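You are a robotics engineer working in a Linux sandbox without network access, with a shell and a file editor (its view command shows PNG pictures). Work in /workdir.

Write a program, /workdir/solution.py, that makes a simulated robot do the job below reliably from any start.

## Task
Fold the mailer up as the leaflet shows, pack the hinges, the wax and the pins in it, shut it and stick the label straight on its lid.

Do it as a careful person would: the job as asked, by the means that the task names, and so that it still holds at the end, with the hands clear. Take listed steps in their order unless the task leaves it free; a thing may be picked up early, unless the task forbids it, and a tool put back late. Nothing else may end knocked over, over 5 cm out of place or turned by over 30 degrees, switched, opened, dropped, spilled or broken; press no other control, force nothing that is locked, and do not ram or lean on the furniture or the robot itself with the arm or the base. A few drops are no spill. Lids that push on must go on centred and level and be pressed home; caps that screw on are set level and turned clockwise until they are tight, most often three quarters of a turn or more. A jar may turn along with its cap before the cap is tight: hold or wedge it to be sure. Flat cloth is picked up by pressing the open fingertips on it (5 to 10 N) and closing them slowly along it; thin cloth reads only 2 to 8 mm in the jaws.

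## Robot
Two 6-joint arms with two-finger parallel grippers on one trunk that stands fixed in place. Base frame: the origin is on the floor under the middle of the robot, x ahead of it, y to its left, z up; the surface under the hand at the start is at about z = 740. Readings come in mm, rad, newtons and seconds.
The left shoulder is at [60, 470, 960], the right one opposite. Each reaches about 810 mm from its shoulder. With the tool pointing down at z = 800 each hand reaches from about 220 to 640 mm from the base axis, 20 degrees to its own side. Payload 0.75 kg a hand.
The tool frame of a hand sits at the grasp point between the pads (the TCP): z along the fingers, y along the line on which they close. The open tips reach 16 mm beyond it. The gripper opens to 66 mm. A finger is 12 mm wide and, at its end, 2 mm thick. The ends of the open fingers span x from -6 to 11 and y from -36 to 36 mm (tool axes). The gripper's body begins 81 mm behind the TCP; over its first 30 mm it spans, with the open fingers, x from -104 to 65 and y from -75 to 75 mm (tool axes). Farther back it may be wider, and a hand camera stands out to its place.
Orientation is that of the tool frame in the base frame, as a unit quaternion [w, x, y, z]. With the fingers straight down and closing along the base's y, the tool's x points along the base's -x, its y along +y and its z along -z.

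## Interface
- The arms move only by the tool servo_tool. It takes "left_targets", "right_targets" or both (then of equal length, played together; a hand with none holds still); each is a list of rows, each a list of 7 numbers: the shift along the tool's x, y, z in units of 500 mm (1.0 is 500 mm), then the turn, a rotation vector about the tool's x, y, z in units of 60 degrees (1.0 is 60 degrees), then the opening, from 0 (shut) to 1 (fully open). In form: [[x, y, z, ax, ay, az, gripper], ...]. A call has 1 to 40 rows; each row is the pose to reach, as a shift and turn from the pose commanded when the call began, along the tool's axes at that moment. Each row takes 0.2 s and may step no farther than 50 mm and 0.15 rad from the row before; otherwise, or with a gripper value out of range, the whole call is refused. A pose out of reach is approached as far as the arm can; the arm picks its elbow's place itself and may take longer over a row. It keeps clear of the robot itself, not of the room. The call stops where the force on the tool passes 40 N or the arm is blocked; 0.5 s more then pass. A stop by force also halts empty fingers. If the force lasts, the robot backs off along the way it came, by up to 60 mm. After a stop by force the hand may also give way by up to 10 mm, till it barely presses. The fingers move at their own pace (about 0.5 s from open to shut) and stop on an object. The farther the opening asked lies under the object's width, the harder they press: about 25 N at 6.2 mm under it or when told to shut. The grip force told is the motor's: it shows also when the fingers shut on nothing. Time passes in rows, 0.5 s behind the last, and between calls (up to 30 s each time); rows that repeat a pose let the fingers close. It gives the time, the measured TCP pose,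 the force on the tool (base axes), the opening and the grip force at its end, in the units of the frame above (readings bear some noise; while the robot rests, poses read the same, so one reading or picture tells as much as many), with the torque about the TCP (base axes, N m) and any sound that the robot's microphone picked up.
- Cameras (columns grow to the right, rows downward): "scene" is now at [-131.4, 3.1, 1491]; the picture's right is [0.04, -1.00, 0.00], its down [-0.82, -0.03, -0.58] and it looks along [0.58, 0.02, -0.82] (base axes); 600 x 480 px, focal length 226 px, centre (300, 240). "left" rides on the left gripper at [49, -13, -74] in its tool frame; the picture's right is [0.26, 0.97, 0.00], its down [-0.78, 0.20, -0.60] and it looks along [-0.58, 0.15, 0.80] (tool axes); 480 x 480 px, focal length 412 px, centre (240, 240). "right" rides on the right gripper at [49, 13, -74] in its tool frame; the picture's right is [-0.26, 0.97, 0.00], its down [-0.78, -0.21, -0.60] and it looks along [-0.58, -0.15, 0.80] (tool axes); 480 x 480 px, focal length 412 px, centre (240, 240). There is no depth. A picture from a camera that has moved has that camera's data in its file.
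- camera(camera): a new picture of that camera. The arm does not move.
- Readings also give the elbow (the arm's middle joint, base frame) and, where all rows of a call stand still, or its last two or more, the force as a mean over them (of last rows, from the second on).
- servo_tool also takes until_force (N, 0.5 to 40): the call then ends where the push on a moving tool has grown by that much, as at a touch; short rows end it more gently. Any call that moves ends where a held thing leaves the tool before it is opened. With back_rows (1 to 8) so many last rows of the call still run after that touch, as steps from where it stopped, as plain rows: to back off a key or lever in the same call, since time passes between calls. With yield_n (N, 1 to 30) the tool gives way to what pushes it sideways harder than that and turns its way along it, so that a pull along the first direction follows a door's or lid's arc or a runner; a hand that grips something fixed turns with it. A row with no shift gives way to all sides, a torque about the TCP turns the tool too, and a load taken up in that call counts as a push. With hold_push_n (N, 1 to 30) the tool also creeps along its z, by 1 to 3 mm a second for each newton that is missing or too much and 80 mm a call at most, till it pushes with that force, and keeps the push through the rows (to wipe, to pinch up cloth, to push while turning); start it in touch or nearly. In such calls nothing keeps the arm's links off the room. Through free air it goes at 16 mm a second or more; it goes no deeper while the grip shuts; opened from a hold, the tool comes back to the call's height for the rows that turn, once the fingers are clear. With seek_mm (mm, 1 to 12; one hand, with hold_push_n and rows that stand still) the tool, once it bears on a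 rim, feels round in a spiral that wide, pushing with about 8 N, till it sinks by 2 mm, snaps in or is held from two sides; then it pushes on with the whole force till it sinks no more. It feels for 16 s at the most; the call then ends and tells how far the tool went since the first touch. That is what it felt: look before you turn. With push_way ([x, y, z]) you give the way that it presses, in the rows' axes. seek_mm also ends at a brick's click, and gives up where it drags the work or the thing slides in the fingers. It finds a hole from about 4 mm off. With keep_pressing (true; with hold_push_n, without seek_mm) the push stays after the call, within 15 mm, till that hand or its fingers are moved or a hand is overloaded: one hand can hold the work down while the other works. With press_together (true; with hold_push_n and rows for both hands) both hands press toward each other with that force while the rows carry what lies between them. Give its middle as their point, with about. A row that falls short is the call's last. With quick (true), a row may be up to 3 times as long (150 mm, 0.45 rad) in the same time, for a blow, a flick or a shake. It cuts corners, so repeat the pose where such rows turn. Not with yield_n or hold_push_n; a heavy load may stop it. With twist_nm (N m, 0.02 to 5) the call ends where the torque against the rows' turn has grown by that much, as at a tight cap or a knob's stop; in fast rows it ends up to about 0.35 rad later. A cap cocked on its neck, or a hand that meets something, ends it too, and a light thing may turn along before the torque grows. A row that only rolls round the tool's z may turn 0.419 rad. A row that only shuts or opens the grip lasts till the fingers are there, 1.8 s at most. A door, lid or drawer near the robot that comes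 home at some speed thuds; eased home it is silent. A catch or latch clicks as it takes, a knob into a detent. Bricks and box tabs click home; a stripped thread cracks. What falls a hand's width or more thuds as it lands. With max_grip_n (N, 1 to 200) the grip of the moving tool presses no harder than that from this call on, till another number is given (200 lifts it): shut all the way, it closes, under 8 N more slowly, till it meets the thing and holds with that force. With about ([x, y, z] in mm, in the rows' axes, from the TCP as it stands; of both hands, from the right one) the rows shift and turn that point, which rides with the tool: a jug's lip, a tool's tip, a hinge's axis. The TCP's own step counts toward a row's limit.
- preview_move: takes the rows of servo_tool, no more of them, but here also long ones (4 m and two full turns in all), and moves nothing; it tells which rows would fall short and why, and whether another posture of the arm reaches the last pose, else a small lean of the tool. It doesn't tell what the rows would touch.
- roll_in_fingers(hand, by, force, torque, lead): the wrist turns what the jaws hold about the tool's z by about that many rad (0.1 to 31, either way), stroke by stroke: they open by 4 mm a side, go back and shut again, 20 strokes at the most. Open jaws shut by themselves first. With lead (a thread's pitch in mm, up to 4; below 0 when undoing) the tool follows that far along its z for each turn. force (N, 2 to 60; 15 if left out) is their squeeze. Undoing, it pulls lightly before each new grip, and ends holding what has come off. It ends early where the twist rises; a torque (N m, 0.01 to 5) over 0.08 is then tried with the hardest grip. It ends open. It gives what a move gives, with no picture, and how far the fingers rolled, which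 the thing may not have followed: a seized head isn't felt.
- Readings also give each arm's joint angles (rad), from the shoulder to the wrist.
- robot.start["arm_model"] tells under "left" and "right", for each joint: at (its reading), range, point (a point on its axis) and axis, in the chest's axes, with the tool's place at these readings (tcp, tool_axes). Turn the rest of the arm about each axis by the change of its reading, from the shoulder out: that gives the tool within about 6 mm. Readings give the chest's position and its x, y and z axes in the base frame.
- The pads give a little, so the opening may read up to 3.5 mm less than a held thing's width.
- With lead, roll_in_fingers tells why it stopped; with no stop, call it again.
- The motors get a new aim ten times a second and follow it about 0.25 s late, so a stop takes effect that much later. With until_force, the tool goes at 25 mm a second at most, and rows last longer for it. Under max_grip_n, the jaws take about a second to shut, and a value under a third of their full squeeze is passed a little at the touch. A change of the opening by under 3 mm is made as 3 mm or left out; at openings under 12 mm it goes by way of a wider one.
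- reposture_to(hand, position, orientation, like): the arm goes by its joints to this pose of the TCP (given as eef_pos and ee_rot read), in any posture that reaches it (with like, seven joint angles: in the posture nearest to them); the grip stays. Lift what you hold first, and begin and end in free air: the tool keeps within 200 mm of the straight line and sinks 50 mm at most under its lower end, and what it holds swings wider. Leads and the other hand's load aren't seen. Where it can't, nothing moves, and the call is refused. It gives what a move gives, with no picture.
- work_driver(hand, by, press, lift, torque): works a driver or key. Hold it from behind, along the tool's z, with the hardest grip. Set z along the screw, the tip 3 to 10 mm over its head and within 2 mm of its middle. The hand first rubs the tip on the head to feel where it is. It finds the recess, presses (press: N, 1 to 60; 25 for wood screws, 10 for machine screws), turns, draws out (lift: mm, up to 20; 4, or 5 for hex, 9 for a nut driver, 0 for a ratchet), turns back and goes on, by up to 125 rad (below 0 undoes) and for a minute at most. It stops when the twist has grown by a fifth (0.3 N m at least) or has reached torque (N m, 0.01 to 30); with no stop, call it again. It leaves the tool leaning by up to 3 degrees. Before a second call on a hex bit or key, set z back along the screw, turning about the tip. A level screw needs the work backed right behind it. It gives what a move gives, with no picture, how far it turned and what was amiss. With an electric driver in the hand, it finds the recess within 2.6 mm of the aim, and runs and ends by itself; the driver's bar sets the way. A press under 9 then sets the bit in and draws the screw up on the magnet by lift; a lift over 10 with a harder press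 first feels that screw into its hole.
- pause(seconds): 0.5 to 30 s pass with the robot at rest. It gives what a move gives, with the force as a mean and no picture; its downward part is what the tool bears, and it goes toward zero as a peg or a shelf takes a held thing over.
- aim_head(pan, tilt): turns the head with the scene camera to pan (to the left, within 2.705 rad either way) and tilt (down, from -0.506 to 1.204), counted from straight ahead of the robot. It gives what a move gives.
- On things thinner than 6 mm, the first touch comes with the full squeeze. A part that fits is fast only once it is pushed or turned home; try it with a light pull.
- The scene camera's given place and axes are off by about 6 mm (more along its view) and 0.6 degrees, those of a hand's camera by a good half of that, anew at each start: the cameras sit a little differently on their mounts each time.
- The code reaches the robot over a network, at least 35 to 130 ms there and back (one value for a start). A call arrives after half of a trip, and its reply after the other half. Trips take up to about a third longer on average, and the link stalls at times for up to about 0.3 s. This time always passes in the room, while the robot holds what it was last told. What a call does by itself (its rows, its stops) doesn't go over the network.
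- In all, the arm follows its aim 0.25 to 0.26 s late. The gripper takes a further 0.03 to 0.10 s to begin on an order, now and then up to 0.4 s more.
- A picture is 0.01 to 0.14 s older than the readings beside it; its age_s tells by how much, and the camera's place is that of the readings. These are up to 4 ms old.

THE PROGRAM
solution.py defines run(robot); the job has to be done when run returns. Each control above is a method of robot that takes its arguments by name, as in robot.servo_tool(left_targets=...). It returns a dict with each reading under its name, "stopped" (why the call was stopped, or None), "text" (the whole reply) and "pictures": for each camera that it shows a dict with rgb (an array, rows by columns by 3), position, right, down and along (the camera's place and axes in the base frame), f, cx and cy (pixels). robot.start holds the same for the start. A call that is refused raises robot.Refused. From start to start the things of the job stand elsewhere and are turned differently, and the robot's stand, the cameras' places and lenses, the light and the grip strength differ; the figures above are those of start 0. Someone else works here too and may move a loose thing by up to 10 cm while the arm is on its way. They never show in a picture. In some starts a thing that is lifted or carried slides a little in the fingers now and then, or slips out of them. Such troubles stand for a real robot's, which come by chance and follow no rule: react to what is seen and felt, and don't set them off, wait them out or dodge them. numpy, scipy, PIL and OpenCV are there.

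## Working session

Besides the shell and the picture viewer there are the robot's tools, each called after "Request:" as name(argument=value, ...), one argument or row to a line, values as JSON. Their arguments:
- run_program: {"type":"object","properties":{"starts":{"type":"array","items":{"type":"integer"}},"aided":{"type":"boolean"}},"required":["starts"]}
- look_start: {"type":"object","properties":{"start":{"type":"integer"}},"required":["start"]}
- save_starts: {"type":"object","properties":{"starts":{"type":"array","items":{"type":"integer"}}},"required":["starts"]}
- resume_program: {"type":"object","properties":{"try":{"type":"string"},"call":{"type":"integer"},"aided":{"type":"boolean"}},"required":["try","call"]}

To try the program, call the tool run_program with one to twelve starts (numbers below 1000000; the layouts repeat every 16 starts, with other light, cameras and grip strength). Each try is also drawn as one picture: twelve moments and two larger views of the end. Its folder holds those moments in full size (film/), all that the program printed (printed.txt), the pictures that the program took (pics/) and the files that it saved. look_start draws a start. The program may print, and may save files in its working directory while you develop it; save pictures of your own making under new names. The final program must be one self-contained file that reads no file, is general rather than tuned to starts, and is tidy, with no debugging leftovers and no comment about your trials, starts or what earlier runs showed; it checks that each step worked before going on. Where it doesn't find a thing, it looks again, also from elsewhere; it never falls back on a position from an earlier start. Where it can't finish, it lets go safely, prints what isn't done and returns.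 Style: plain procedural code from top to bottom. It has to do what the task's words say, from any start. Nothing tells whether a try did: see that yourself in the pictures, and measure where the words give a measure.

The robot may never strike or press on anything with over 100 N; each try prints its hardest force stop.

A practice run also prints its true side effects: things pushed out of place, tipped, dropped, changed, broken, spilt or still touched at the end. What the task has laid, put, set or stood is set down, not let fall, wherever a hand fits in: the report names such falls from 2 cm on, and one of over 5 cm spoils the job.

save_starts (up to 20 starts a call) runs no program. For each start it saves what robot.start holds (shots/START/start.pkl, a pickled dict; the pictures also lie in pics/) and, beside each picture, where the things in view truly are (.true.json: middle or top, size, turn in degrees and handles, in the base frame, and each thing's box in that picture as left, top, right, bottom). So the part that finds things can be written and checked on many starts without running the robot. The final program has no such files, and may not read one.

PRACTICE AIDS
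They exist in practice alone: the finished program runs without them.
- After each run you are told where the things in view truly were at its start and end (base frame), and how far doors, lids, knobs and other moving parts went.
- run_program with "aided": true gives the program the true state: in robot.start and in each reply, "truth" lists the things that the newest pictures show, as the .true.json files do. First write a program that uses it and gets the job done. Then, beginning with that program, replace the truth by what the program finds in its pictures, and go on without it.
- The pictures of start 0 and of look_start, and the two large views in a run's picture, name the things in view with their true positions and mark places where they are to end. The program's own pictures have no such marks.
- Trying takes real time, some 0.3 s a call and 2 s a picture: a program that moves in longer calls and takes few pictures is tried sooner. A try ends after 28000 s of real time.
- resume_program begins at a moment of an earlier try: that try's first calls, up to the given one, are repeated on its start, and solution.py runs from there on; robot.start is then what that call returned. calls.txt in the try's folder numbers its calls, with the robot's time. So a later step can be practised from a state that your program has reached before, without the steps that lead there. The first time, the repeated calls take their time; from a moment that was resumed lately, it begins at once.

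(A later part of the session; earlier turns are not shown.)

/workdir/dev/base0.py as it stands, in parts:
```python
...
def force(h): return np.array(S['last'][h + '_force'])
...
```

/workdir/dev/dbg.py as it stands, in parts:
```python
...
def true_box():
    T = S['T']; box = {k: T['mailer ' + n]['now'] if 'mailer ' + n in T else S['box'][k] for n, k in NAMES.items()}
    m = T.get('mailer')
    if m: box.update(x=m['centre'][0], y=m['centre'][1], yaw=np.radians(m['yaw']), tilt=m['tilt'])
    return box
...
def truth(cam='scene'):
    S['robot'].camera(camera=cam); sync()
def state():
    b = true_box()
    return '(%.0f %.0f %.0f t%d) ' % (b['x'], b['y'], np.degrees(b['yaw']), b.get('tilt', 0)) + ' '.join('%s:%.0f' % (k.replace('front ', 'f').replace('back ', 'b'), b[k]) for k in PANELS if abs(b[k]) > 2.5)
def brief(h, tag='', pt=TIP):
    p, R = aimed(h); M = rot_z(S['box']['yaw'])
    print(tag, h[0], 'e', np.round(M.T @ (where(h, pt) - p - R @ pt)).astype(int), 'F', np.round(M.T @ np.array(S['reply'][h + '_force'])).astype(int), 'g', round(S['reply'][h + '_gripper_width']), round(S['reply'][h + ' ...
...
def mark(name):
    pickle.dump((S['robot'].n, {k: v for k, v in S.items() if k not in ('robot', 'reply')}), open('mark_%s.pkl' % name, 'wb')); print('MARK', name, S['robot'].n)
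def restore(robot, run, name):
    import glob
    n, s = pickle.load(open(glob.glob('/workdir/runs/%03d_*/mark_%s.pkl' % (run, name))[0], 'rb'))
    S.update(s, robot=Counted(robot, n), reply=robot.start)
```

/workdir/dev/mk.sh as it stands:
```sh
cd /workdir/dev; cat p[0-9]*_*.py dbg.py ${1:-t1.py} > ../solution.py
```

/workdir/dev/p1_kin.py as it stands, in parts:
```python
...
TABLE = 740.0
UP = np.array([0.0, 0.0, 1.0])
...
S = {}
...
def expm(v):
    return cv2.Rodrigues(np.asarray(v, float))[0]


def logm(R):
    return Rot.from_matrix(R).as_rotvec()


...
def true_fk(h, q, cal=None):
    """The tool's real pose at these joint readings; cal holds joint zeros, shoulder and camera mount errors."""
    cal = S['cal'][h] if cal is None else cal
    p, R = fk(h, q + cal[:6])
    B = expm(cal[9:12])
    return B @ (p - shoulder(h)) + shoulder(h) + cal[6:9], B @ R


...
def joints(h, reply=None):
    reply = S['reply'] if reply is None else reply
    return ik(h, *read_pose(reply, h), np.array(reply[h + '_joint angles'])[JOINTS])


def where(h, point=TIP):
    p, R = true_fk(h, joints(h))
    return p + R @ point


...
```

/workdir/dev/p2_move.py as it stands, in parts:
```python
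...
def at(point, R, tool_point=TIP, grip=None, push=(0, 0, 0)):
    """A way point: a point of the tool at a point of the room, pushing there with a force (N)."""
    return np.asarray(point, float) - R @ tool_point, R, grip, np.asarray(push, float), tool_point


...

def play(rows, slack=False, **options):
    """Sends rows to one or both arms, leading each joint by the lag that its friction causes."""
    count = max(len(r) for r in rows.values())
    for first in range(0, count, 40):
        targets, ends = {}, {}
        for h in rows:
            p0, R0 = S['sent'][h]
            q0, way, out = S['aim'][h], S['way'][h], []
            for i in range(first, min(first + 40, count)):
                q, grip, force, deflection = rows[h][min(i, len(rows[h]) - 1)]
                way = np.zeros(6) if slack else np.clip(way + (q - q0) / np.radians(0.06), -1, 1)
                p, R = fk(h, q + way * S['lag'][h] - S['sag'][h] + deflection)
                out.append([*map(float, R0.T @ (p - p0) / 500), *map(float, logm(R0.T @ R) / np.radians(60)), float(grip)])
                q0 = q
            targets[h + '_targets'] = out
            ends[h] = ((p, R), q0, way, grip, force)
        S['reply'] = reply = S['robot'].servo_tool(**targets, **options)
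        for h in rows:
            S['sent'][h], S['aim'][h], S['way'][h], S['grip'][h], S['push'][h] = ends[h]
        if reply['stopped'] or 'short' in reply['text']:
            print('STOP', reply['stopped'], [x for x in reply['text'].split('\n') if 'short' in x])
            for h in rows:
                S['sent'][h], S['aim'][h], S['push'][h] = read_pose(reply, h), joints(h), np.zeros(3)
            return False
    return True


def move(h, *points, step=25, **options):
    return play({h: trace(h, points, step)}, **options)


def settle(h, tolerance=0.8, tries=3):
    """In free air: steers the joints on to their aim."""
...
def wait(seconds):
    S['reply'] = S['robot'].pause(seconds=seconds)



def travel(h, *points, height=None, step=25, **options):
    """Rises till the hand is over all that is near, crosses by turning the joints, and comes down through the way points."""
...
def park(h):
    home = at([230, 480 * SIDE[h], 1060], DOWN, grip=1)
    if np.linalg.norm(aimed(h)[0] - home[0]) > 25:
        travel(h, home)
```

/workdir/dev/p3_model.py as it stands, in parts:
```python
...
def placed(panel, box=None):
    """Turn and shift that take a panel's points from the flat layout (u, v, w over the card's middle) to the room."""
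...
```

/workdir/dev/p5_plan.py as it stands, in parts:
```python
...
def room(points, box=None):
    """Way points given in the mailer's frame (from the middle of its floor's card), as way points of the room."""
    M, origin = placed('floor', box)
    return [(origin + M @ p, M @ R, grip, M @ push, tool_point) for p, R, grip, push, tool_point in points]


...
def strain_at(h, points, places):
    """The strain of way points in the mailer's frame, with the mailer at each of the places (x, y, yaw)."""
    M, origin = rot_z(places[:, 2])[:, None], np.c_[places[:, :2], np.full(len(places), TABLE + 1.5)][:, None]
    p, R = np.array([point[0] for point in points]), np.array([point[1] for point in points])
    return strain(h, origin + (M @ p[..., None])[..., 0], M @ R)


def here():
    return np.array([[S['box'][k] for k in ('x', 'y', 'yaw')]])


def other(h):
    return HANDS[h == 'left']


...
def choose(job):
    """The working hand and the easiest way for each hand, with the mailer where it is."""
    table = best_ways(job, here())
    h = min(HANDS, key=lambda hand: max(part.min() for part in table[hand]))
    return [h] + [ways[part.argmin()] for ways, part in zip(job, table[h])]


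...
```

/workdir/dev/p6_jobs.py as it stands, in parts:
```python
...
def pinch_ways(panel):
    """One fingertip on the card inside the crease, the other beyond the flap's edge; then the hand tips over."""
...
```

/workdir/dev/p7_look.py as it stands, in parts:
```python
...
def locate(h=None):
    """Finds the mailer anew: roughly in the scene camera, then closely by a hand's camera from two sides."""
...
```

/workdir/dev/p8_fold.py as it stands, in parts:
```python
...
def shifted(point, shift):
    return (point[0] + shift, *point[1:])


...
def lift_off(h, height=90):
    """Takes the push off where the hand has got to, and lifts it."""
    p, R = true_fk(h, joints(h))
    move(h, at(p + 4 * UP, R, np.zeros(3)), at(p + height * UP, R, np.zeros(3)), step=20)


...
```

```bash
cd /workdir; cut -c1-170 runs/018_start7/printed.txt; cut -c1-170 runs/019_start7/printed.txt
```

```text
  T ([365.0, 29.0, 741.0], -107.0, 0) 
tilt err [ 0.4  1.9 -0. ] F [ -3. -10.  21.] g 60.0 6.6 ([364.0, 29.0, 741.0], -107.0, 0) FW:39 
held 39.3
open 19.0
free 19.0
STOP None ["left hand out of reach, approached as far as the arm can: row 3 (row 3: the arm would meet the robot's body; short by 17.0 mm and 0.0 rad)"]
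STOP None ["left hand out of reach, approached as far as the arm can: row 1 (row 1: the arm would meet the robot's body; short by 4.0 mm and 0.0 rad)"]
under err [-0.  0. -0.] F [-4. -0.  6.] g 66.0 0.0 ([366.0, 30.0, 741.0], -108.0, 0) FW:19 
STOP None ["left hand out of reach, approached as far as the arm can: row 1 (row 1: the arm would meet the robot's body; short by 18.0 mm and 0.0 rad)"]
60 0 at 19.0 [ -4.  -37.5  -3.4] left at 8.6 8.1
60 10 at 14.6 [ 7.7 -1.1 -1.2] left at 8.1 7.4
90 0 at 14.3 [ 5.3 -3.  -5.7] left at 7.3 6.9
90 0 at 13.9 [ 6.3 -2.6 -6.2] left at 9.1 8.4
90 20 at 13.9 [ 8.1 -1.3 -6.1] left at 8.5 7.6
120 0 at 13.8 [ 5.4 -3.3 -4.5] left at 8.2 6.2
150 0 at 13.3 [ 6.8 -3.7 -5.8] left at 9.3 8.4
172 0 at 13.3 [ 7.  -2.  -4.1] left at 12.3 11.5
172 10 at 13.3 [ 7.2 -2.9 -4.4] left at 12.4 11.7
 err [ 2.3 -4.3 -8.2] F [-0. -1.  2.] g 65.8 0.1 ([366.0, 31.0, 741.0], -107.0, 0) FW:9 
  T ([365.0, 29.0, 741.0], -107.0, 0) 
tilt err [0.5 1.8 0. ] F [ -3. -10.  20.] g 60.0 6.5 ([364.0, 29.0, 741.0], -107.0, 0) FW:38 
held 38.9
open 18.7
drag err [ 5.1 -3.4  0.9] F [ 3.  2. 10.] g 65.2 0.0 ([417.0, 12.0, 741.0], -109.0, 0) FW:14 
free 15.2
under err [-0.9  1.   0.5] F [-3. -3.  2.] g 66.0 0.0 ([417.0, 14.0, 741.0], -109.0, 0) FW:15 
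60 0 at 44.7 [-5.6 -2.9 -9.7] left at 21.8 21.8
60 10 at 45.4 [-5.1  1.4 -2.1] left at 25.4 25.4
90 0 at 55.6 [-5.2 -1.7 -5.3] left at 27.2 27.2
90 0 at 27.2 [-0.   1.  -1.2] left at 27.2 27.2
90 20 at 27.2 [ 0.7  2.6 -0.3] left at 27.2 27.2
120 0 at 27.2 [-2.2  1.6  0.2] left at 27.2 27.2
150 0 at 27.2 [-1.1  0.3 -0.8] left at 27.2 27.2
172 0 at 27.2 [-1.1  0.5  0.5] left at 27.2 27.2
172 10 at 27.2 [-0.2  1.5  1. ] left at 27.2 27.2
 err [-3.7 -1.7 -4.8] F [0. 0. 1.] g 66.0 0.1 ([436.0, 11.0, 741.0], -119.0, 0) FW:27 
```

```bash
cd /workdir; ls runs/035_start7/pics | grep png; python3 -c "
from PIL import Image
import numpy as np,glob
fs=sorted(glob.glob('runs/035_start7/pics/*left.png'))[1:6]
t=[np.array(Image.open(f).convert('RGB').crop((0,60,480,300)).resize((720,360),Image.LANCZOS)) for f in fs[:4]]
Image.fromarray(np.vstack([np.hstack(t[:2]),np.hstack(t[2:])])).save('m.png')"
```

```text
181_left.png
186_left.png
188_left.png
190_left.png
192_left.png
194_left.png
196_left.png
201_scene.png
203_left.png
205_left.png
207_left.png
209_left.png
211_left.png
213_left.png
215_left.png
217_left.png
219_left.png
224_scene.png
```

View /workdir/m.png

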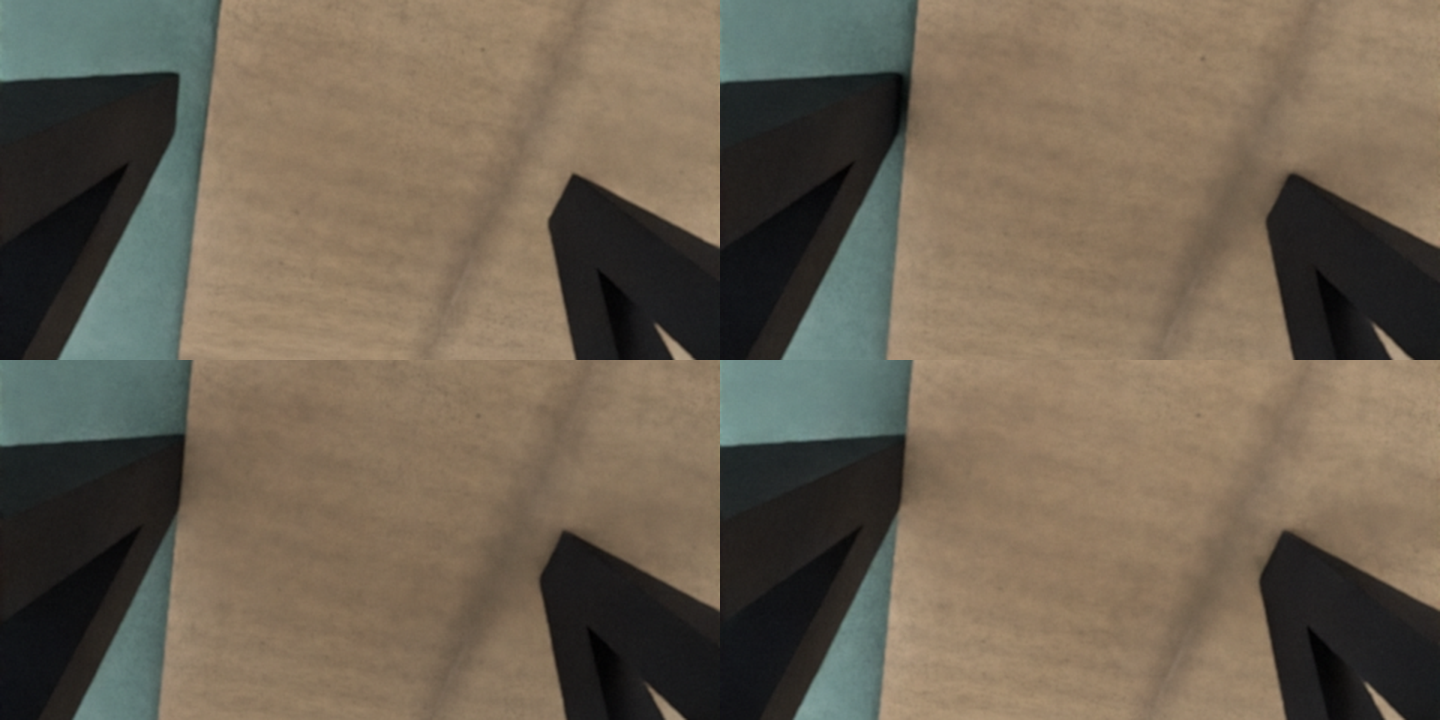

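```bash
cd /workdir; cat > dev/t1.py <<'E'
def pinch_up(h, way):
    (p, R0, _, _, tip), (_, R1, _, _, _) = room(way)
    foot, spin = p + R0 @ tip, logm(R0.T @ R1) / 41
    def tipped(degrees, width, grip, force, share=1.0):
        R = R0 @ expm(spin * degrees)
        return foot - R @ (tip * [1, width / 66, 1]), R, grip / 66, -force * UP, tip * [1, (2 * share - 1) * width / 66, 1]
    def show(tag):
        r = S['reply']; p, R = true_fk(h, joints(h)); w = r[h + '_gripper_width']
        M, o = placed('floor')
        print(tag, 'g %.1f %.1f' % (w, r[h + '_gripper_force']), 'in', M.T @ (p + R @ (tip * [1, w / 66, 1]) - o), 'out', M.T @ (p + R @ (tip * [1, -w / 66, 1]) - o), 'q', np.degrees(joints(h) - S['aim'][h]))
    park(other(h))
    travel(h, shifted(tipped(0, 66, 66, 0), 8 * UP))
    settle(h)
    move(h, tipped(0, 66, 66, 0), tipped(0, 66, 66, 10, 0.5), tipped(0, 66, 66, 22, 0.5), step=4, max_grip_n=12)
    for _ in range(2):
        p, R = true_fk(h, joints(h))
        level = logm(R0.T @ R) @ spin / (spin @ spin)
        show('down %.1f' % level)
        R0, foot = R0 @ expm(spin * level), p + R @ tip
        move(h, tipped(0, 66, 66, 22, 0.5))
    move(h, tipped(0, 66, 66, 22, 0.8)); show('shift')
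    for _ in range(4):
        move(h, tipped(0, 63, 53, 22, 0.8)); show('close')
        if S['reply'][h + '_gripper_force'] > 9:
            break
    w = S['reply'][h + '_gripper_width'] + 1.5
    move(h, *[tipped(a, w, w - 8, 22) for a in (0, 1, 2, 3, 4, 6, 9, 13)]); show('t13')
    move(h, tipped(23, w - 1, w - 8, 20), tipped(41, w - 2, w - 8, 16)); show('t41')
    wait(6)
    brief(h, 'pinch')
    move(h, tipped(24, w, w - 7, 11), tipped(24, 66, 66, 11))
    lift_off(h, 60)
def run(robot):
    restore(robot, 34, 'pinched')
    for k in ('front', 'tuck'):
        pinch_up(*choose([pinch_ways(k)]))
        truth(); print(k, state()); locate()
    mark('pinched')
E
sh dev/mk.sh
```

```text
(no output)
```

Request:
resume_program(
  try="034_start7",
  call=146,
  aided=true,
)

```text
start 7: the program ran to its end; ended at 467 s after 38 calls; force stops 0; side effects: none; picture: runs/037_start7/film.png
truly, at the start (base frame, mm): mailer middle [365.0, 29.0, 741.0], turned -107.0 degrees; hinges middle [320.0, 397.0, 753.0], turned -41.0 degrees; mailer inside top [369.0, 28.0, 743.0], turned -107.0 degrees; wax middle [482.0, 465.0, 750.0], turned -83.0 degrees; pins middle [619.0, 186.0, 752.0], turned 80.0 degrees; label middle [417.0, -301.0, 815.0], turned -75.0 degrees; mailer left inner wall middle [420.0, 207.0, 741.0], turned to 0.0 degrees (shut 90.0, open 0.0); mailer left wall top middle [411.0, 179.0, 741.0], turned to 0.0 degrees (shut 90.0, open 0.0); mailer left front ear middle [324.0, 166.0, 741.0], turned to -0.0 degrees (shut 90.0, open 0.0); mailer left outer wall middle [402.0, 149.0, 741.0], turned to -0.0 degrees (shut 90.0, open 0.0); mailer right front ear middle [253.0, -61.0, 741.0], turned to -0.0 degrees (shut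 90.0, open 0.0); mailer right outer wall middle [327.0, -92.0, 741.0], turned to -0.0 degrees (shut 90.0, open 0.0); mailer front wall middle [287.0, 53.0, 741.0], turned to 0.0 degrees (shut 90.0, open 0.0); mailer right wall top middle [318.0, -121.0, 741.0], turned to 0.0 degrees (shut 90.0, open 0.0); mailer left back ear middle [477.0, 118.0, 741.0], turned to 0.0 degrees (shut 90.0, open 0.0); mailer right inner wall middle [309.0, -150.0, 741.0], turned to 0.0 degrees (shut 90.0, open 0.0)
truly, at the end (base frame, mm): mailer middle [371.0, 88.0, 742.0], turned -40.0 degrees; hinges middle [320.0, 397.0, 753.0], turned -41.0 degrees; mailer inside top [374.0, 91.0, 743.0], turned -40.0 degrees; wax middle [482.0, 465.0, 750.0], turned -83.0 degrees; pins middle [626.0, 218.0, 752.0], turned 36.0 degrees; label middle [417.0, -301.0, 815.0], turned -75.0 degrees; mailer left front ear middle [229.0, 103.0, 742.0], turned to 0.1 degrees (shut 90.0, open 0.0); mailer front wall middle [319.0, 26.0, 742.0], turned to 0.1 degrees (shut 90.0, open 0.0); mailer left outer wall middle [275.0, 169.0, 742.0], turned to 0.1 degrees (shut 90.0, open 0.0); mailer left wall top middle [252.0, 189.0, 742.0], turned to 0.6 degrees (shut 90.0, open 0.0); mailer left inner wall middle [229.0, 208.0, 749.0], turned to 15.8 degrees (shut 90.0, open 0.0); mailer right front ear middle [410.0, -50.0, 742.0], turned to 0.0 degrees (shut 90.0, open 0.0); mailer left back ear middle [333.0, 225.0, 742.0], turned to 0.1 degrees (shut 90.0, open 0.0); mailer back wall middle [424.0, 150.0, 742.0], turned to -0.0 degrees (shut 90.0, open 0.0); mailer right outer wall middle [468.0, 6.0, 742.0], turned to 0.1 degrees (shut 90.0, open 0.0); mailer right wall top middle [491.0, -14.0, 742.0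], turned to 1.0 degrees (shut 90.0, open 0.0)
truly, parts that move: mailer left inner wall turns from 90 (shut) to 0 (open) degrees: 0 at the start, 0 to 15.8 on the way, 15.8 at the end; mailer left wall top turns from 90 (shut) to 0 (open) degrees: 0 at the start, 0 to 0.6 on the way, 0.6 at the end; mailer left front ear turns from 90 (shut) to 0 (open) degrees: -0 at the start, -0 to 0.1 on the way, 0.1 at the end; mailer left outer wall turns from 90 (shut) to 0 (open) degrees: -0 at the start, -0 to 0.1 on the way, 0.1 at the end; mailer right front ear turns from 90 (shut) to 0 (open) degrees: -0 at the start, -0 to -0 on the way, 0 at the end; mailer right outer wall turns from 90 (shut) to 0 (open) degrees: -0 at the start, -0 to 0.1 on the way, 0.1 at the end; mailer front wall turns from 90 (shut) to 0 (open) degrees: 0 at the start, 0 to 10.4 on the way, 0.1 at the end; mailer right wall top turns from 90 (shut) to 0 (open) degrees: 0 at the start, 0 to 1 on the way, 1 at the end
down -0.2 g 65.2 0.1 in [ 33.  -44.4   1.4] out [  32.  -109.4   -2.3] q [-0.3  0.5 -1.  -0.2  0.7 -1.1]
down -0.4 g 65.4 0.0 in [ 33.  -44.2   1.9] out [  32.  -109.4   -2.2] q [ 0.1  0.4 -0.8 -0.2  1.  -0.8]
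shift g 65.0 0.0 in [ 33.  -44.5   1.9] out [  32.  -109.4   -2.2] q [-0.1  0.6 -1.2  0.3  1.4 -1.1]
close g 56.6 12.3 in [ 32.3 -52.7   0.9] out [  31.8 -109.2   -2.1] q [ 0.4  0.1 -0.   0.6 -0.3 -0.4]
t13 g 54.4 10.2 in [ 31.4 -52.4   1.1] out [  30.  -106.2    8.6] q [ 1.3  0.2 -0.2 -1.7 -0.1  0.7]
t41 g 48.8 0.0 in [ 31.  -52.    1.7] out [ 27.2 -92.9  28. ] q [ 2.3 -0.4 -0.7 -5.5 -0.9  0.8]
pinch l e [-4 -6 -4] F [ 4 -6 25] g 49 0 (365 82 -41 t0) inner-:16 inner+:20
front (371 88 -40 t0) inner-:16 inner+:20
seen [ 1.8  1.5 -0.1] 172 0.79 0.29
seen [ 1.6  1.6 -0.1] 177 0.82 0.56
down 0.6 g 66.0 0.0 in [  0.1 200.4   0.5] out [  0.1 266.4  -2.2] q [ 0.2  0.2 -0.3 -0.8  0.1  0.7]
down 0.1 g 66.0 0.1 in [  0.1 200.5   0.5] out [  0.4 266.4  -2.2] q [ 0.   0.1 -0.1 -0.1  0.1 -0.2]
shift g 66.0 0.0 in [  0.2 200.5   0.4] out [  0.7 266.5  -1.1] q [ 0.5 -0.  -0.1 -1.3  0.   0.6]
close g 61.8 10.1 in [  0.2 200.4   0.6] out [  1.3 262.2   0. ] q [ 0.8 -0.2  0.2 -2.1 -0.2  0.9]
t13 g 58.0 0.1 in [  0.4 200.8   1.1] out [  1.1 257.8  11.7] q [ 0.2  0.1 -0.3  0.1  0.4 -0.6]
t41 g 52.8 0.0 in [  0.5 200.7   1.7] out [ -1.9 243.5  32.4] q [-0.8 -0.3 -0.4  3.6 -0.7 -0.5]
pinch l e [-1 -2 -2] F [ 2  3 24] g 52 0 (372 88 -40 t0) inner-:16 inner+:20
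tuck (371 88 -40 t0) inner-:16 inner+:20
seen [ 2.6  1.  -0.2] 126 0.66 0.14
seen [ 2.1  1.2 -0.1] 230 0.73 0.26
MARK pinched 184
```

```bash
cd /workdir; cat > dev/t1.py <<'E'
def pinch_up(h, way):
    (p, R0, _, _, tip), (_, R1, _, _, _) = room(way)
    spin, sag = logm(R0.T @ R1) / 41, S['sag'][h]
    def toe(width):
        return np.array([2, np.sign(tip[1]) * (width / 2 + 2), 16])
    def tip_to(degrees, grip, force, **options):
        width = S['reply'][h + '_gripper_width']
        foot = where(h, toe(width)) * [1, 1, 0] + (TABLE + 2.5) * UP
        S['sag'][h] = S['sag'][h] + (joints(h) - S['aim'][h]) * [0, 0, 0, 1, 1, 1]
        move(h, *[at(foot, R0 @ expm(spin * a), toe(width), grip / 66, -force * UP) for a in degrees], **options)
        r = S['reply']; p, R = true_fk(h, joints(h)); w = r[h + '_gripper_width']
        M, o = placed('floor')
        print(degrees, 'g %.1f %.1f' % (w, r[h + '_gripper_force']), 'in', M.T @ (p + R @ (tip * [1, w / 66, 1]) - o), 'out', M.T @ (p + R @ (tip * [1, -w / 66, 1]) - o), 'q', np.degrees(joints(h) - S['aim'][h]), round(r[h + '_force'][2]))
        return r[h + '_gripper_force']
    park(other(h))
    travel(h, at(p + R0 @ tip + 6 * UP, R0, tip, 1))
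    settle(h)
    move(h, at(p + R0 @ tip, R0, tip), at(p + R0 @ tip, R0, tip, 1, -10 * UP), step=4, max_grip_n=11)
    tip_to([0], 66, 18); tip_to([0], 66, 18)
    for _ in range(4):
        if tip_to([0], 53, 18) > 8:
            break
    grip = S['reply'][h + '_gripper_width'] - 6.5
    for degrees in ([1, 2, 3], [5, 7], [9, 12], [15, 18], [21, 25], [29, 33], [37, 41]):
        tip_to(degrees, grip, 18)
    wait(6)
    brief(h, 'pinch')
    tip_to([24], grip, 10); tip_to([24], 66, 10)
    S['sag'][h] = sag
    lift_off(h, 60)
def run(robot):
    restore(robot, 34, 'pinched')
    for k in ('front', 'tuck'):
        pinch_up(*choose([pinch_ways(k)]))
        truth(); print(k, state()); locate()
    mark('pinched')
E
sh dev/mk.sh
```

```text
(no output)
```

Request:
resume_program(
  try="034_start7",
  call=146,
  aided=true,
)

```text
start 7: the program ran to its end; ended at 481 s after 50 calls; force stops 1, the hardest at 40 N; side effects: none; picture: runs/038_start7/film.png
truly, at the start (base frame, mm): mailer middle [365.0, 29.0, 741.0], turned -107.0 degrees; hinges middle [320.0, 397.0, 753.0], turned -41.0 degrees; mailer inside top [369.0, 28.0, 743.0], turned -107.0 degrees; wax middle [482.0, 465.0, 750.0], turned -83.0 degrees; pins middle [619.0, 186.0, 752.0], turned 80.0 degrees; label middle [417.0, -301.0, 815.0], turned -75.0 degrees; mailer left inner wall middle [420.0, 207.0, 741.0], turned to 0.0 degrees (shut 90.0, open 0.0); mailer left wall top middle [411.0, 179.0, 741.0], turned to 0.0 degrees (shut 90.0, open 0.0); mailer left front ear middle [324.0, 166.0, 741.0], turned to -0.0 degrees (shut 90.0, open 0.0); mailer left outer wall middle [402.0, 149.0, 741.0], turned to -0.0 degrees (shut 90.0, open 0.0); mailer right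 front ear middle [253.0, -61.0, 741.0], turned to -0.0 degrees (shut 90.0, open 0.0); mailer right outer wall middle [327.0, -92.0, 741.0], turned to -0.0 degrees (shut 90.0, open 0.0); mailer front wall middle [287.0, 53.0, 741.0], turned to 0.0 degrees (shut 90.0, open 0.0); mailer right wall top middle [318.0, -121.0, 741.0], turned to 0.0 degrees (shut 90.0, open 0.0); mailer left back ear middle [477.0, 118.0, 741.0], turned to 0.0 degrees (shut 90.0, open 0.0); mailer right inner wall middle [309.0, -150.0, 741.0], turned to 0.0 degrees (shut 90.0, open 0.0)
truly, at the end (base frame, mm): mailer middle [347.0, 91.0, 742.0], turned -37.0 degrees; hinges middle [320.0, 397.0, 753.0], turned -41.0 degrees; mailer inside top [350.0, 94.0, 743.0], turned -37.0 degrees; wax middle [482.0, 465.0, 750.0], turned -83.0 degrees; pins middle [625.0, 218.0, 752.0], turned 36.0 degrees; label middle [417.0, -301.0, 815.0], turned -75.0 degrees; mailer left front ear middle [204.0, 98.0, 742.0], turned to 0.0 degrees (shut 90.0, open 0.0); mailer front wall middle [299.0, 26.0, 742.0], turned to 0.0 degrees (shut 90.0, open 0.0); mailer left outer wall middle [246.0, 166.0, 742.0], turned to 0.0 degrees (shut 90.0, open 0.0); mailer left wall top middle [222.0, 185.0, 742.0], turned to 0.6 degrees (shut 90.0, open 0.0); mailer left inner wall middle [198.0, 202.0, 749.0], turned to 15.8 degrees (shut 90.0, open 0.0); mailer right front ear middle [394.0, -44.0, 742.0], turned to 0.1 degrees (shut 90.0, open 0.0); mailer left back ear middle [300.0, 226.0, 742.0], turned to 0.1 degrees (shut 90.0, open 0.0); mailer back wall middle [396.0, 156.0, 742.0], turned to -0.0 degrees (shut 90.0, open 0.0); mailer right outer wall middle [448.0, 15.0, 742.0], turned to 0.0 degrees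 (shut 90.0, open 0.0); mailer right wall top middle [473.0, -3.0, 742.0], turned to 1.0 degrees (shut 90.0, open 0.0)
truly, parts that move: mailer left inner wall turns from 90 (shut) to 0 (open) degrees: 0 at the start, 0 to 15.8 on the way, 15.8 at the end; mailer left wall top turns from 90 (shut) to 0 (open) degrees: 0 at the start, 0 to 0.6 on the way, 0.6 at the end; mailer left front ear turns from 90 (shut) to 0 (open) degrees: -0 at the start, -0 to -0 on the way, 0 at the end; mailer left outer wall turns from 90 (shut) to 0 (open) degrees: -0 at the start, -0 to 0.1 on the way, 0 at the end; mailer right front ear turns from 90 (shut) to 0 (open) degrees: -0 at the start, -0 to 0.1 on the way, 0.1 at the end; mailer right outer wall turns from 90 (shut) to 0 (open) degrees: -0 at the start, -0 to 0.1 on the way, 0 at the end; mailer front wall turns from 90 (shut) to 0 (open) degrees: 0 at the start, 0 to 2.4 on the way, 0 at the end; mailer right wall top turns from 90 (shut) to 0 (open) degrees: 0 at the start, 0 to 1 on the way, 1 at the end
9 -110.9    0.6] q [ 0.3 -0.3  0.7 -1.1 -1.1  2.9] 16
[5, 7] g 47.8 0.0 in [ 34.7 -60.5   0.9] out [  34.7 -108.2    3.8] q [ 0.1 -0.2  0.4 -0.6 -0.4  0.3] 14
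[9, 12] g 44.4 0.0 in [ 34.1 -60.7   1. ] out [  33.2 -104.7    7.2] q [ 0.3 -0.1  0.4 -1.  -0.2 -0.6] 12
[15, 18] g 44.0 0.0 in [ 32.7 -59.9   1.3] out [  31.7 -102.6   12. ] q [ 0.3 -0.2  0.3 -1.2  0.1 -0.4] 12
[21, 25] g 43.8 0.1 in [ 31.8 -59.1   1.5] out [  31.1 -100.    17.3] q [ 0.3 -0.2  0.3 -1.  -0.2 -0.1] 11
[29, 33] g 43.2 0.1 in [ 30.7 -58.2   1.6] out [ 30.2 -95.9  22.6] q [ 0.2 -0.4  0.7 -0.8 -0.7 -0.2] 18
[37, 41] g 43.0 0.1 in [ 29.4 -56.9   1.7] out [ 28.9 -91.3  27.6] q [ 0.2 -0.2  0.  -1.2 -0.   0.1] 19
pinch l e [-2  1 -1] F [ 8 -3 21] g 43 0 (361 82 -40 t0) inner-:16 inner+:20
[24] g 44.8 0.0 in [ 25.7 -56.4   1.2] out [ 28.7 -97.2  19.5] q [-1.2 -0.1  1.   3.9  0.2  0.3] 4
[24] g 64.8 0.1 in [ 20.8 -51.5   1. ] out [  20.5 -111.8   24.7] q [ 0.3 -0.6  0.7  0.5  0.5 -0.2] 6
front (361 88 -40 t0) inner-:16 inner+:20
seen [ 2.5  1.4 -0.3] 112 0.67 0.15
seen [ 1.8  1.3 -0. ] 216 0.7 0.26
[0] g 65.8 0.5 in [  3.4 199.1   0.9] out [  3.8 264.9  -1.9] q [ 0.2 -0.1  0.2 -0.6 -0.2  0.2] 20
[0] g 65.6 0.3 in [  3.3 199.1   0.9] out [  3.9 264.7  -1.8] q [ 0.3 -0.1 -0.  -0.8 -0.   0.2] 19
[0] g 63.0 9.4 in [  3.2 199.3   0.8] out [  3.8 262.2  -2.1] q [ 0.3 -0.  -0.  -0.5  0.1  0.1] 17
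[1, 2, 3] g 62.2 9.0 in [  0.5 198.9   1. ] out [  1.  261.    0.1] q [-0.3 -0.3  0.7  1.  -0.3 -1.4] 11
[5, 7] g 61.6 9.9 in [ -4.  197.7   1. ] out [ -4.8 259.2   4.7] q [-0.2 -0.5  1.2  0.6 -0.3  0.2] 11
[9, 12] g 60.2 9.4 in [ -8.7 197.    1. ] out [-10.3 256.6   9.6] q [-0.3 -0.3  0.7  0.9  0.3  0.7] 14
[15, 18] g 55.8 0.0 in [-13.7 196.9   1.5] out [-14.3 251.   15.1] q [-0.2 -0.4  0.9  1.2  0.1 -0.2] 10
[21, 25] g 55.2 0.1 in [-15.9 196.3   1.4] out [-17.  247.8  21.3] q [-0.3 -0.1  0.   1.3  0.3  0.1] 17
[29, 33] g 54.8 0.1 in [-15.9 196.2   1.5] out [-17.1 244.1  28.1] q [-0.4 -0.1  0.   1.1 -0.3  0.2] 17
[37, 41] g 54.4 0.0 in [-16.  196.    1.6] out [-16.5 239.4  34.4] q [-0.3 -0.2  0.2  0.7 -0.6 -0.1] 22
pinch l e [ 0  0 -1] F [-4  1 21] g 54 0 (351 89 -37 t0) inner-:16 inner+:20
[24] g 56.2 0.0 in [-18.6 197.3   1.5] out [-15.6 249.   23.4] q [ 0.6 -0.1  0.6 -2.6  0.1 -0.6] 5
[24] g 65.4 0.0 in [-19.9 196.9   1.5] out [-19.9 257.8  25.4] q [-0.3 -0.1  0.  -0.5  0.3  0. ] 7
tuck (347 91 -37 t0) inner-:16 inner+:20
seen [2.3 1.4 0.4] 143 0.67 0.43
seen [2.4 1.1 0.5] 221 0.82 0.38
MARK pinched 196
```

```bash
cd /workdir; head -18 runs/038_start7/printed.txt
```

```text
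[0] g 64.8 0.0 in [ 32.8 -46.    0.6] out [  32.3 -110.7   -2.2] q [-0.2  0.3 -0.5  0.7  0.6 -1. ] 29
[0] g 65.0 0.0 in [ 32.8 -45.9   0.5] out [  32.6 -110.8   -2.3] q [-0.2  0.2 -0.5  0.7  0.5 -0.7] 31
[0] g 57.0 2.6 in [ 33.7 -54.2   0.7] out [  33.  -111.1   -2.3] q [ 0.4  0.3 -0.5 -0.   0.1 -0.4] 30
STOP stopped in row 1 (left hand): the force on the tool passed its limit at 40 N (the readings are from after the stop); the commanded pose is now the measured one []
[0] g 53.2 0.5 in [ 34.1 -57.8   1.1] out [  33.1 -111.    -1.8] q [0. 0. 0. 0. 0. 0.] 4
[0] g 51.8 0.1 in [ 34.8 -59.6   0.7] out [  34.5 -111.3   -2.2] q [ 0.2 -0.   0.1 -0.4 -0.3  0.1] 28
[0] g 52.0 0.0 in [ 34.7 -59.5   0.6] out [  34.5 -111.4   -2.2] q [ 0.1 -0.2  0.5 -0.2 -0.6  0. ] 27
[1, 2, 3] g 50.8 9.1 in [ 35.  -60.1   1.1] out [  36.9 -110.9    0.6] q [ 0.3 -0.3  0.7 -1.1 -1.1  2.9] 16
[5, 7] g 47.8 0.0 in [ 34.7 -60.5   0.9] out [  34.7 -108.2    3.8] q [ 0.1 -0.2  0.4 -0.6 -0.4  0.3] 14
[9, 12] g 44.4 0.0 in [ 34.1 -60.7   1. ] out [  33.2 -104.7    7.2] q [ 0.3 -0.1  0.4 -1.  -0.2 -0.6] 12
[15, 18] g 44.0 0.0 in [ 32.7 -59.9   1.3] out [  31.7 -102.6   12. ] q [ 0.3 -0.2  0.3 -1.2  0.1 -0.4] 12
[21, 25] g 43.8 0.1 in [ 31.8 -59.1   1.5] out [  31.1 -100.    17.3] q [ 0.3 -0.2  0.3 -1.  -0.2 -0.1] 11
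[29, 33] g 43.2 0.1 in [ 30.7 -58.2   1.6] out [ 30.2 -95.9  22.6] q [ 0.2 -0.4  0.7 -0.8 -0.7 -0.2] 18
[37, 41] g 43.0 0.1 in [ 29.4 -56.9   1.7] out [ 28.9 -91.3  27.6] q [ 0.2 -0.2  0.  -1.2 -0.   0.1] 19
pinch l e [-2  1 -1] F [ 8 -3 21] g 43 0 (361 82 -40 t0) inner-:16 inner+:20
[24] g 44.8 0.0 in [ 25.7 -56.4   1.2] out [ 28.7 -97.2  19.5] q [-1.2 -0.1  1.   3.9  0.2  0.3] 4
[24] g 64.8 0.1 in [ 20.8 -51.5   1. ] out [  20.5 -111.8   24.7] q [ 0.3 -0.6  0.7  0.5  0.5 -0.2] 6
front (361 88 -40 t0) inner-:16 inner+:20
```

```bash
cd /workdir; cat > dev/t1.py <<'E'
def pinch_up(h, way, k):
    (p, R0, _, _, tip), (_, R1, _, _, _) = room(way)
    foot, spin = p + R0 @ tip, logm(R0.T @ R1) / 41
    def tipped(degrees, width, grip, force):
        return at(foot, R0 @ expm(spin * degrees), tip * [1, width / 66, 1], grip / 66, -force * UP)
    def show(tag):
        r = S['reply']; p, R = true_fk(h, joints(h)); w = r[h + '_gripper_width']
        M, o = placed('floor'); truth(); b = true_box()
        print(tag, '%.1f' % b[k], 'g %.1f %.1f' % (w, r[h + '_gripper_force']), M.T @ (p + R @ (tip * [1, w / 66, 1]) - o), M.T @ (p + R @ (tip * [1, -w / 66, 1]) - o), np.degrees(joints(h) - S['aim'][h])[3:], np.round(M.T @ r[h + '_force']), int(b['x']), int(b['y']))
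    park(other(h))
    travel(h, shifted(tipped(0, 66, 66, 0), 8 * UP))
    settle(h)
    move(h, tipped(0, 66, 66, 0), tipped(0, 66, 66, 20), step=4, max_grip_n=8)
    for _ in range(4):
        move(h, tipped(0, 63, 53, 20))
        if S['reply'][h + '_gripper_force'] > 6:
            break
    show('c')
    w = S['reply'][h + '_gripper_width'] + 1.5
    for aa in ((1, 2, 3), (5, 7), (9, 11), (13, 15), (17, 19), (22, 25), (30, 35)):
        move(h, *[tipped(a, w, w - 7, 20) for a in aa]); show(aa[-1])
        if S['reply'][h + '_gripper_force'] < 2: break
    move(h, tipped(aa[0], w, w - 7, 8), tipped(aa[0], 66, 66, 8))
    lift_off(h, 60)
def run(robot):
    restore(robot, 34, 'pinched')
    for k, h in (('front', 'right'), ('tuck', 'left')):
        way = min(pinch_ways(k), key=lambda way: strain_at(h, way, here())[0]); print(strain_at(h, way, here()))
        pinch_up(h, way, k)
        truth(); print(k, state()); locate()
E
sh dev/mk.sh
```

```text
(no output)
```

Request:
resume_program(
  try="034_start7",
  call=146,
  aided=true,
)

```text
start 7: the program ran to its end; ended at 488 s after 56 calls; force stops 0; side effects: none; picture: runs/039_start7/film.png
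truly, at the start (base frame, mm): mailer middle [365.0, 29.0, 741.0], turned -107.0 degrees; hinges middle [320.0, 397.0, 753.0], turned -41.0 degrees; mailer inside top [369.0, 28.0, 743.0], turned -107.0 degrees; wax middle [482.0, 465.0, 750.0], turned -83.0 degrees; pins middle [619.0, 186.0, 752.0], turned 80.0 degrees; label middle [417.0, -301.0, 815.0], turned -75.0 degrees; mailer left inner wall middle [420.0, 207.0, 741.0], turned to 0.0 degrees (shut 90.0, open 0.0); mailer left wall top middle [411.0, 179.0, 741.0], turned to 0.0 degrees (shut 90.0, open 0.0); mailer left front ear middle [324.0, 166.0, 741.0], turned to -0.0 degrees (shut 90.0, open 0.0); mailer left outer wall middle [402.0, 149.0, 741.0], turned to -0.0 degrees (shut 90.0, open 0.0); mailer right front ear middle [253.0, -61.0, 741.0], turned to -0.0 degrees (shut 90.0, open 0.0); mailer right outer wall middle [327.0, -92.0, 741.0], turned to -0.0 degrees (shut 90.0, open 0.0); mailer front wall middle [287.0, 53.0, 741.0], turned to 0.0 degrees (shut 90.0, open 0.0); mailer right wall top middle [318.0, -121.0, 741.0], turned to 0.0 degrees (shut 90.0, open 0.0); mailer left back ear middle [477.0, 118.0, 741.0], turned to 0.0 degrees (shut 90.0, open 0.0); mailer right inner wall middle [309.0, -150.0, 741.0], turned to 0.0 degrees (shut 90.0, open 0.0)
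truly, at the end (base frame, mm): mailer middle [362.0, 77.0, 742.0], turned -40.0 degrees; hinges middle [320.0, 397.0, 753.0], turned -41.0 degrees; mailer inside top [365.0, 80.0, 743.0], turned -40.0 degrees; wax middle [482.0, 465.0, 750.0], turned -83.0 degrees; pins middle [625.0, 218.0, 752.0], turned 36.0 degrees; label middle [417.0, -301.0, 815.0], turned -75.0 degrees; mailer left front ear middle [220.0, 91.0, 743.0], turned to 0.0 degrees (shut 90.0, open 0.0); mailer left outer wall middle [265.0, 157.0, 742.0], turned to 0.0 degrees (shut 90.0, open 0.0); mailer left inner wall middle [219.0, 196.0, 749.0], turned to 15.8 degrees (shut 90.0, open 0.0); mailer left wall top middle [241.0, 177.0, 742.0], turned to 0.6 degrees (shut 90.0, open 0.0); mailer front wall middle [310.0, 14.0, 743.0], turned to 2.9 degrees (shut 90.0, open 0.0); mailer left back ear middle [322.0, 214.0, 742.0], turned to 0.0 degrees (shut 90.0, open 0.0); mailer back wall middle [414.0, 139.0, 742.0], turned to -0.0 degrees (shut 90.0, open 0.0); mailer right front ear middle [402.0, -61.0, 743.0], turned to 0.0 degrees (shut 90.0, open 0.0); mailer left lid wing middle [384.0, 270.0, 742.0], turned to 0.0 degrees (shut 90.0, open 0.0); mailer right outer wall middle [459.0, -4.0, 742.0], turned to 0.0 degrees (shut 90.0, open 0.0)
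truly, parts that move: mailer left inner wall turns from 90 (shut) to 0 (open) degrees: 0 at the start, 0 to 15.8 on the way, 15.8 at the end; mailer left wall top turns from 90 (shut) to 0 (open) degrees: 0 at the start, 0 to 0.6 on the way, 0.6 at the end; mailer left front ear turns from 90 (shut) to 0 (open) degrees: -0 at the start, -0 to -0 on the way, 0 at the end; mailer left outer wall turns from 90 (shut) to 0 (open) degrees: -0 at the start, -0 to 0.1 on the way, 0 at the end; mailer right front ear turns from 90 (shut) to 0 (open) degrees: -0 at the start, -0 to -0 on the way, 0 at the end; mailer right outer wall turns from 90 (shut) to 0 (open) degrees: -0 at the start, -0 to 0.1 on the way, 0 at the end; mailer front wall turns from 90 (shut) to 0 (open) degrees: 0 at the start, 0 to 16.9 on the way, 2.9 at the end; mailer right wall top turns from 90 (shut) to 0 (open) degrees: 0 at the start, 0 to 1 on the way, 1 at the end
[2.6]
c 0.3 g 59.2 4.6 [ 29.9 -49.4   0.3] [  29.7 -108.6   -1.8] [0.2 1.6 0.1] [-1.  3. 24.] 363 78
3 3.2 g 59.0 5.1 [ 30.1 -49.7   0.3] [  29.9 -108.7    0.9] [-0.   0.5  0.2] [ 1. -7. 23.] 363 78
7 7.2 g 58.8 9.0 [ 29.9 -49.5   0.5] [  29.7 -108.2    4.9] [-0.  -0.   0.2] [ 1. -7. 22.] 363 78
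11 11.7 g 58.4 8.0 [ 30.  -49.6   0.6] [  29.9 -107.4    9.1] [-0.3  0.4  0.3] [  1. -11.  24.] 363 78
15 16.3 g 58.2 7.6 [ 29.9 -49.4   0.5] [  29.8 -106.2   13.2] [-0.4  0.9  0.3] [  2. -16.  25.] 363 78
STOP None ['right hand out of reach, approached as far as the arm can: row 2 (row 2: joint 2 at its end (1 is at the shoulder); short by 4.0 mm and 0.052 rad)']
19 16.7 g 58.2 7.7 [ 29.9 -49.5   0.4] [  29.7 -106.2   13.6] [0. 0. 0.] [  1. -13.  24.] 363 78
STOP None ['right hand out of reach, approached as far as the arm can: row 1 (row 1: joint 2 at its end (1 is at the shoulder); short by 7.0 mm and 0.035 rad)']
25 16.9 g 58.2 7.5 [ 30.  -49.6   0.4] [  29.8 -106.3   13.8] [0. 0. 0.] [-0. -0. 26.] 363 78
STOP None ['right hand out of reach, approached as far as the arm can: row 1 (row 1: joint 2 at its end (1 is at the shoulder); short by 6.0 mm and 0.052 rad)']
35 16.8 g 58.2 7.1 [ 30.  -49.6   0.5] [  29.8 -106.3   13.7] [0. 0. 0.] [-2.  6. 26.] 363 78
STOP None ['right hand out of reach, approached as far as the arm can: row 1 (row 1: joint 2 at its end (1 is at the shoulder); short by 6.0 mm and 0.087 rad)']
front (363 77 -40 t0) front:3 inner-:16 inner+:20
seen [1.5 0.4 0.2] 176 0.67 0.23
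seen [1.6 0.8 0.3] 154 0.59 0.39
[0.1]
c 1.2 g 62.2 5.5 [  2.6 200.1   0.8] [  4.6 262.3  -0. ] [-2.5 -0.7  0.5] [10.  1. 18.] 363 77
3 4.5 g 62.0 5.3 [  1.7 200.6   1.1] [  3.5 262.5   2.9] [-2.  -0.3  0.2] [ 9. -1. 14.] 363 77
7 0.5 g 58.0 0.0 [  1.6 200.6   1. ] [  2.3 258.3   6.5] [-1.7 -0.3  1.1] [ 9.  0. 13.] 363 77
tuck (362 77 -40 t0) front:3 inner-:16 inner+:20
seen [1.6 1.  0.3] 136 0.7 0.16
seen [1.9 1.2 0.3] 210 0.76 0.39
```

```bash
cd /workdir; python3 - <<'E'
s=open('dev/p2_move.py').read()
s=s.replace("""                way = np.zeros(6) if slack else np.clip(way + (q - q0) / np.radians(0.06), -1, 1)
""","""                ahead = rows[h][min(i + 1, len(rows[h]) - 1)][0] - q0
                way = np.clip(way + (ahead / np.radians(0.02) if force.any() else (q - q0) / np.radians(0.06)), -1, 1)
""").replace("def play(rows, slack=False, **options):","def play(rows, **options):")
open('dev/p2_move.py','w').write(s)
s=open('dev/t1.py').read()
s=s.replace("""    for _ in range(4):
        move(h, tipped(0, 63, 53, 20))""","""    sag = S['sag'][h]
    def steer():
        S['sag'][h] = S['sag'][h] + (joints(h) - S['aim'][h]) * [0, 0, 0, 1, 0, 1]
    steer(); move(h, tipped(0, 66, 66, 20)); show('d')
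    for _ in range(4):
        steer(); move(h, tipped(0, 63, 53, 20))""")
s=s.replace("((1, 2, 3), (5, 7), (9, 11), (13, 15), (17, 19), (22, 25), (30, 35))","((1, 2, 3, 5), (7, 9, 11), (13, 15, 17), (20, 23, 26), (30, 34), (38, 41))")
s=s.replace("        move(h, *[tipped(a, w, w - 7, 20) for a in aa]); show(aa[-1])","        steer(); move(h, *[tipped(a, w, w - 7, 20) for a in aa]); show(aa[-1])")
s=s.replace("    move(h, tipped(aa[0], w, w - 7, 8), tipped(aa[0], 66, 66, 8))\n","    wait(6); move(h, tipped(min(24, aa[0]), w, w - 7, 12), tipped(min(24, aa[0]), 66, 66, 12)); S['sag'][h] = sag\n")
s=s.replace("(('front', 'right'), ('tuck', 'left'))","(('front', 'left'), ('tuck', 'left'))").replace("max_grip_n=8","max_grip_n=10").replace("> 6:","> 7:").replace(", 20)",", 22)").replace(", 20) for",", 22) for")
s+="    mark('pinched')\n"
open('dev/t1.py','w').write(s)
E
sh dev/mk.sh
```

```text
(no output)
```

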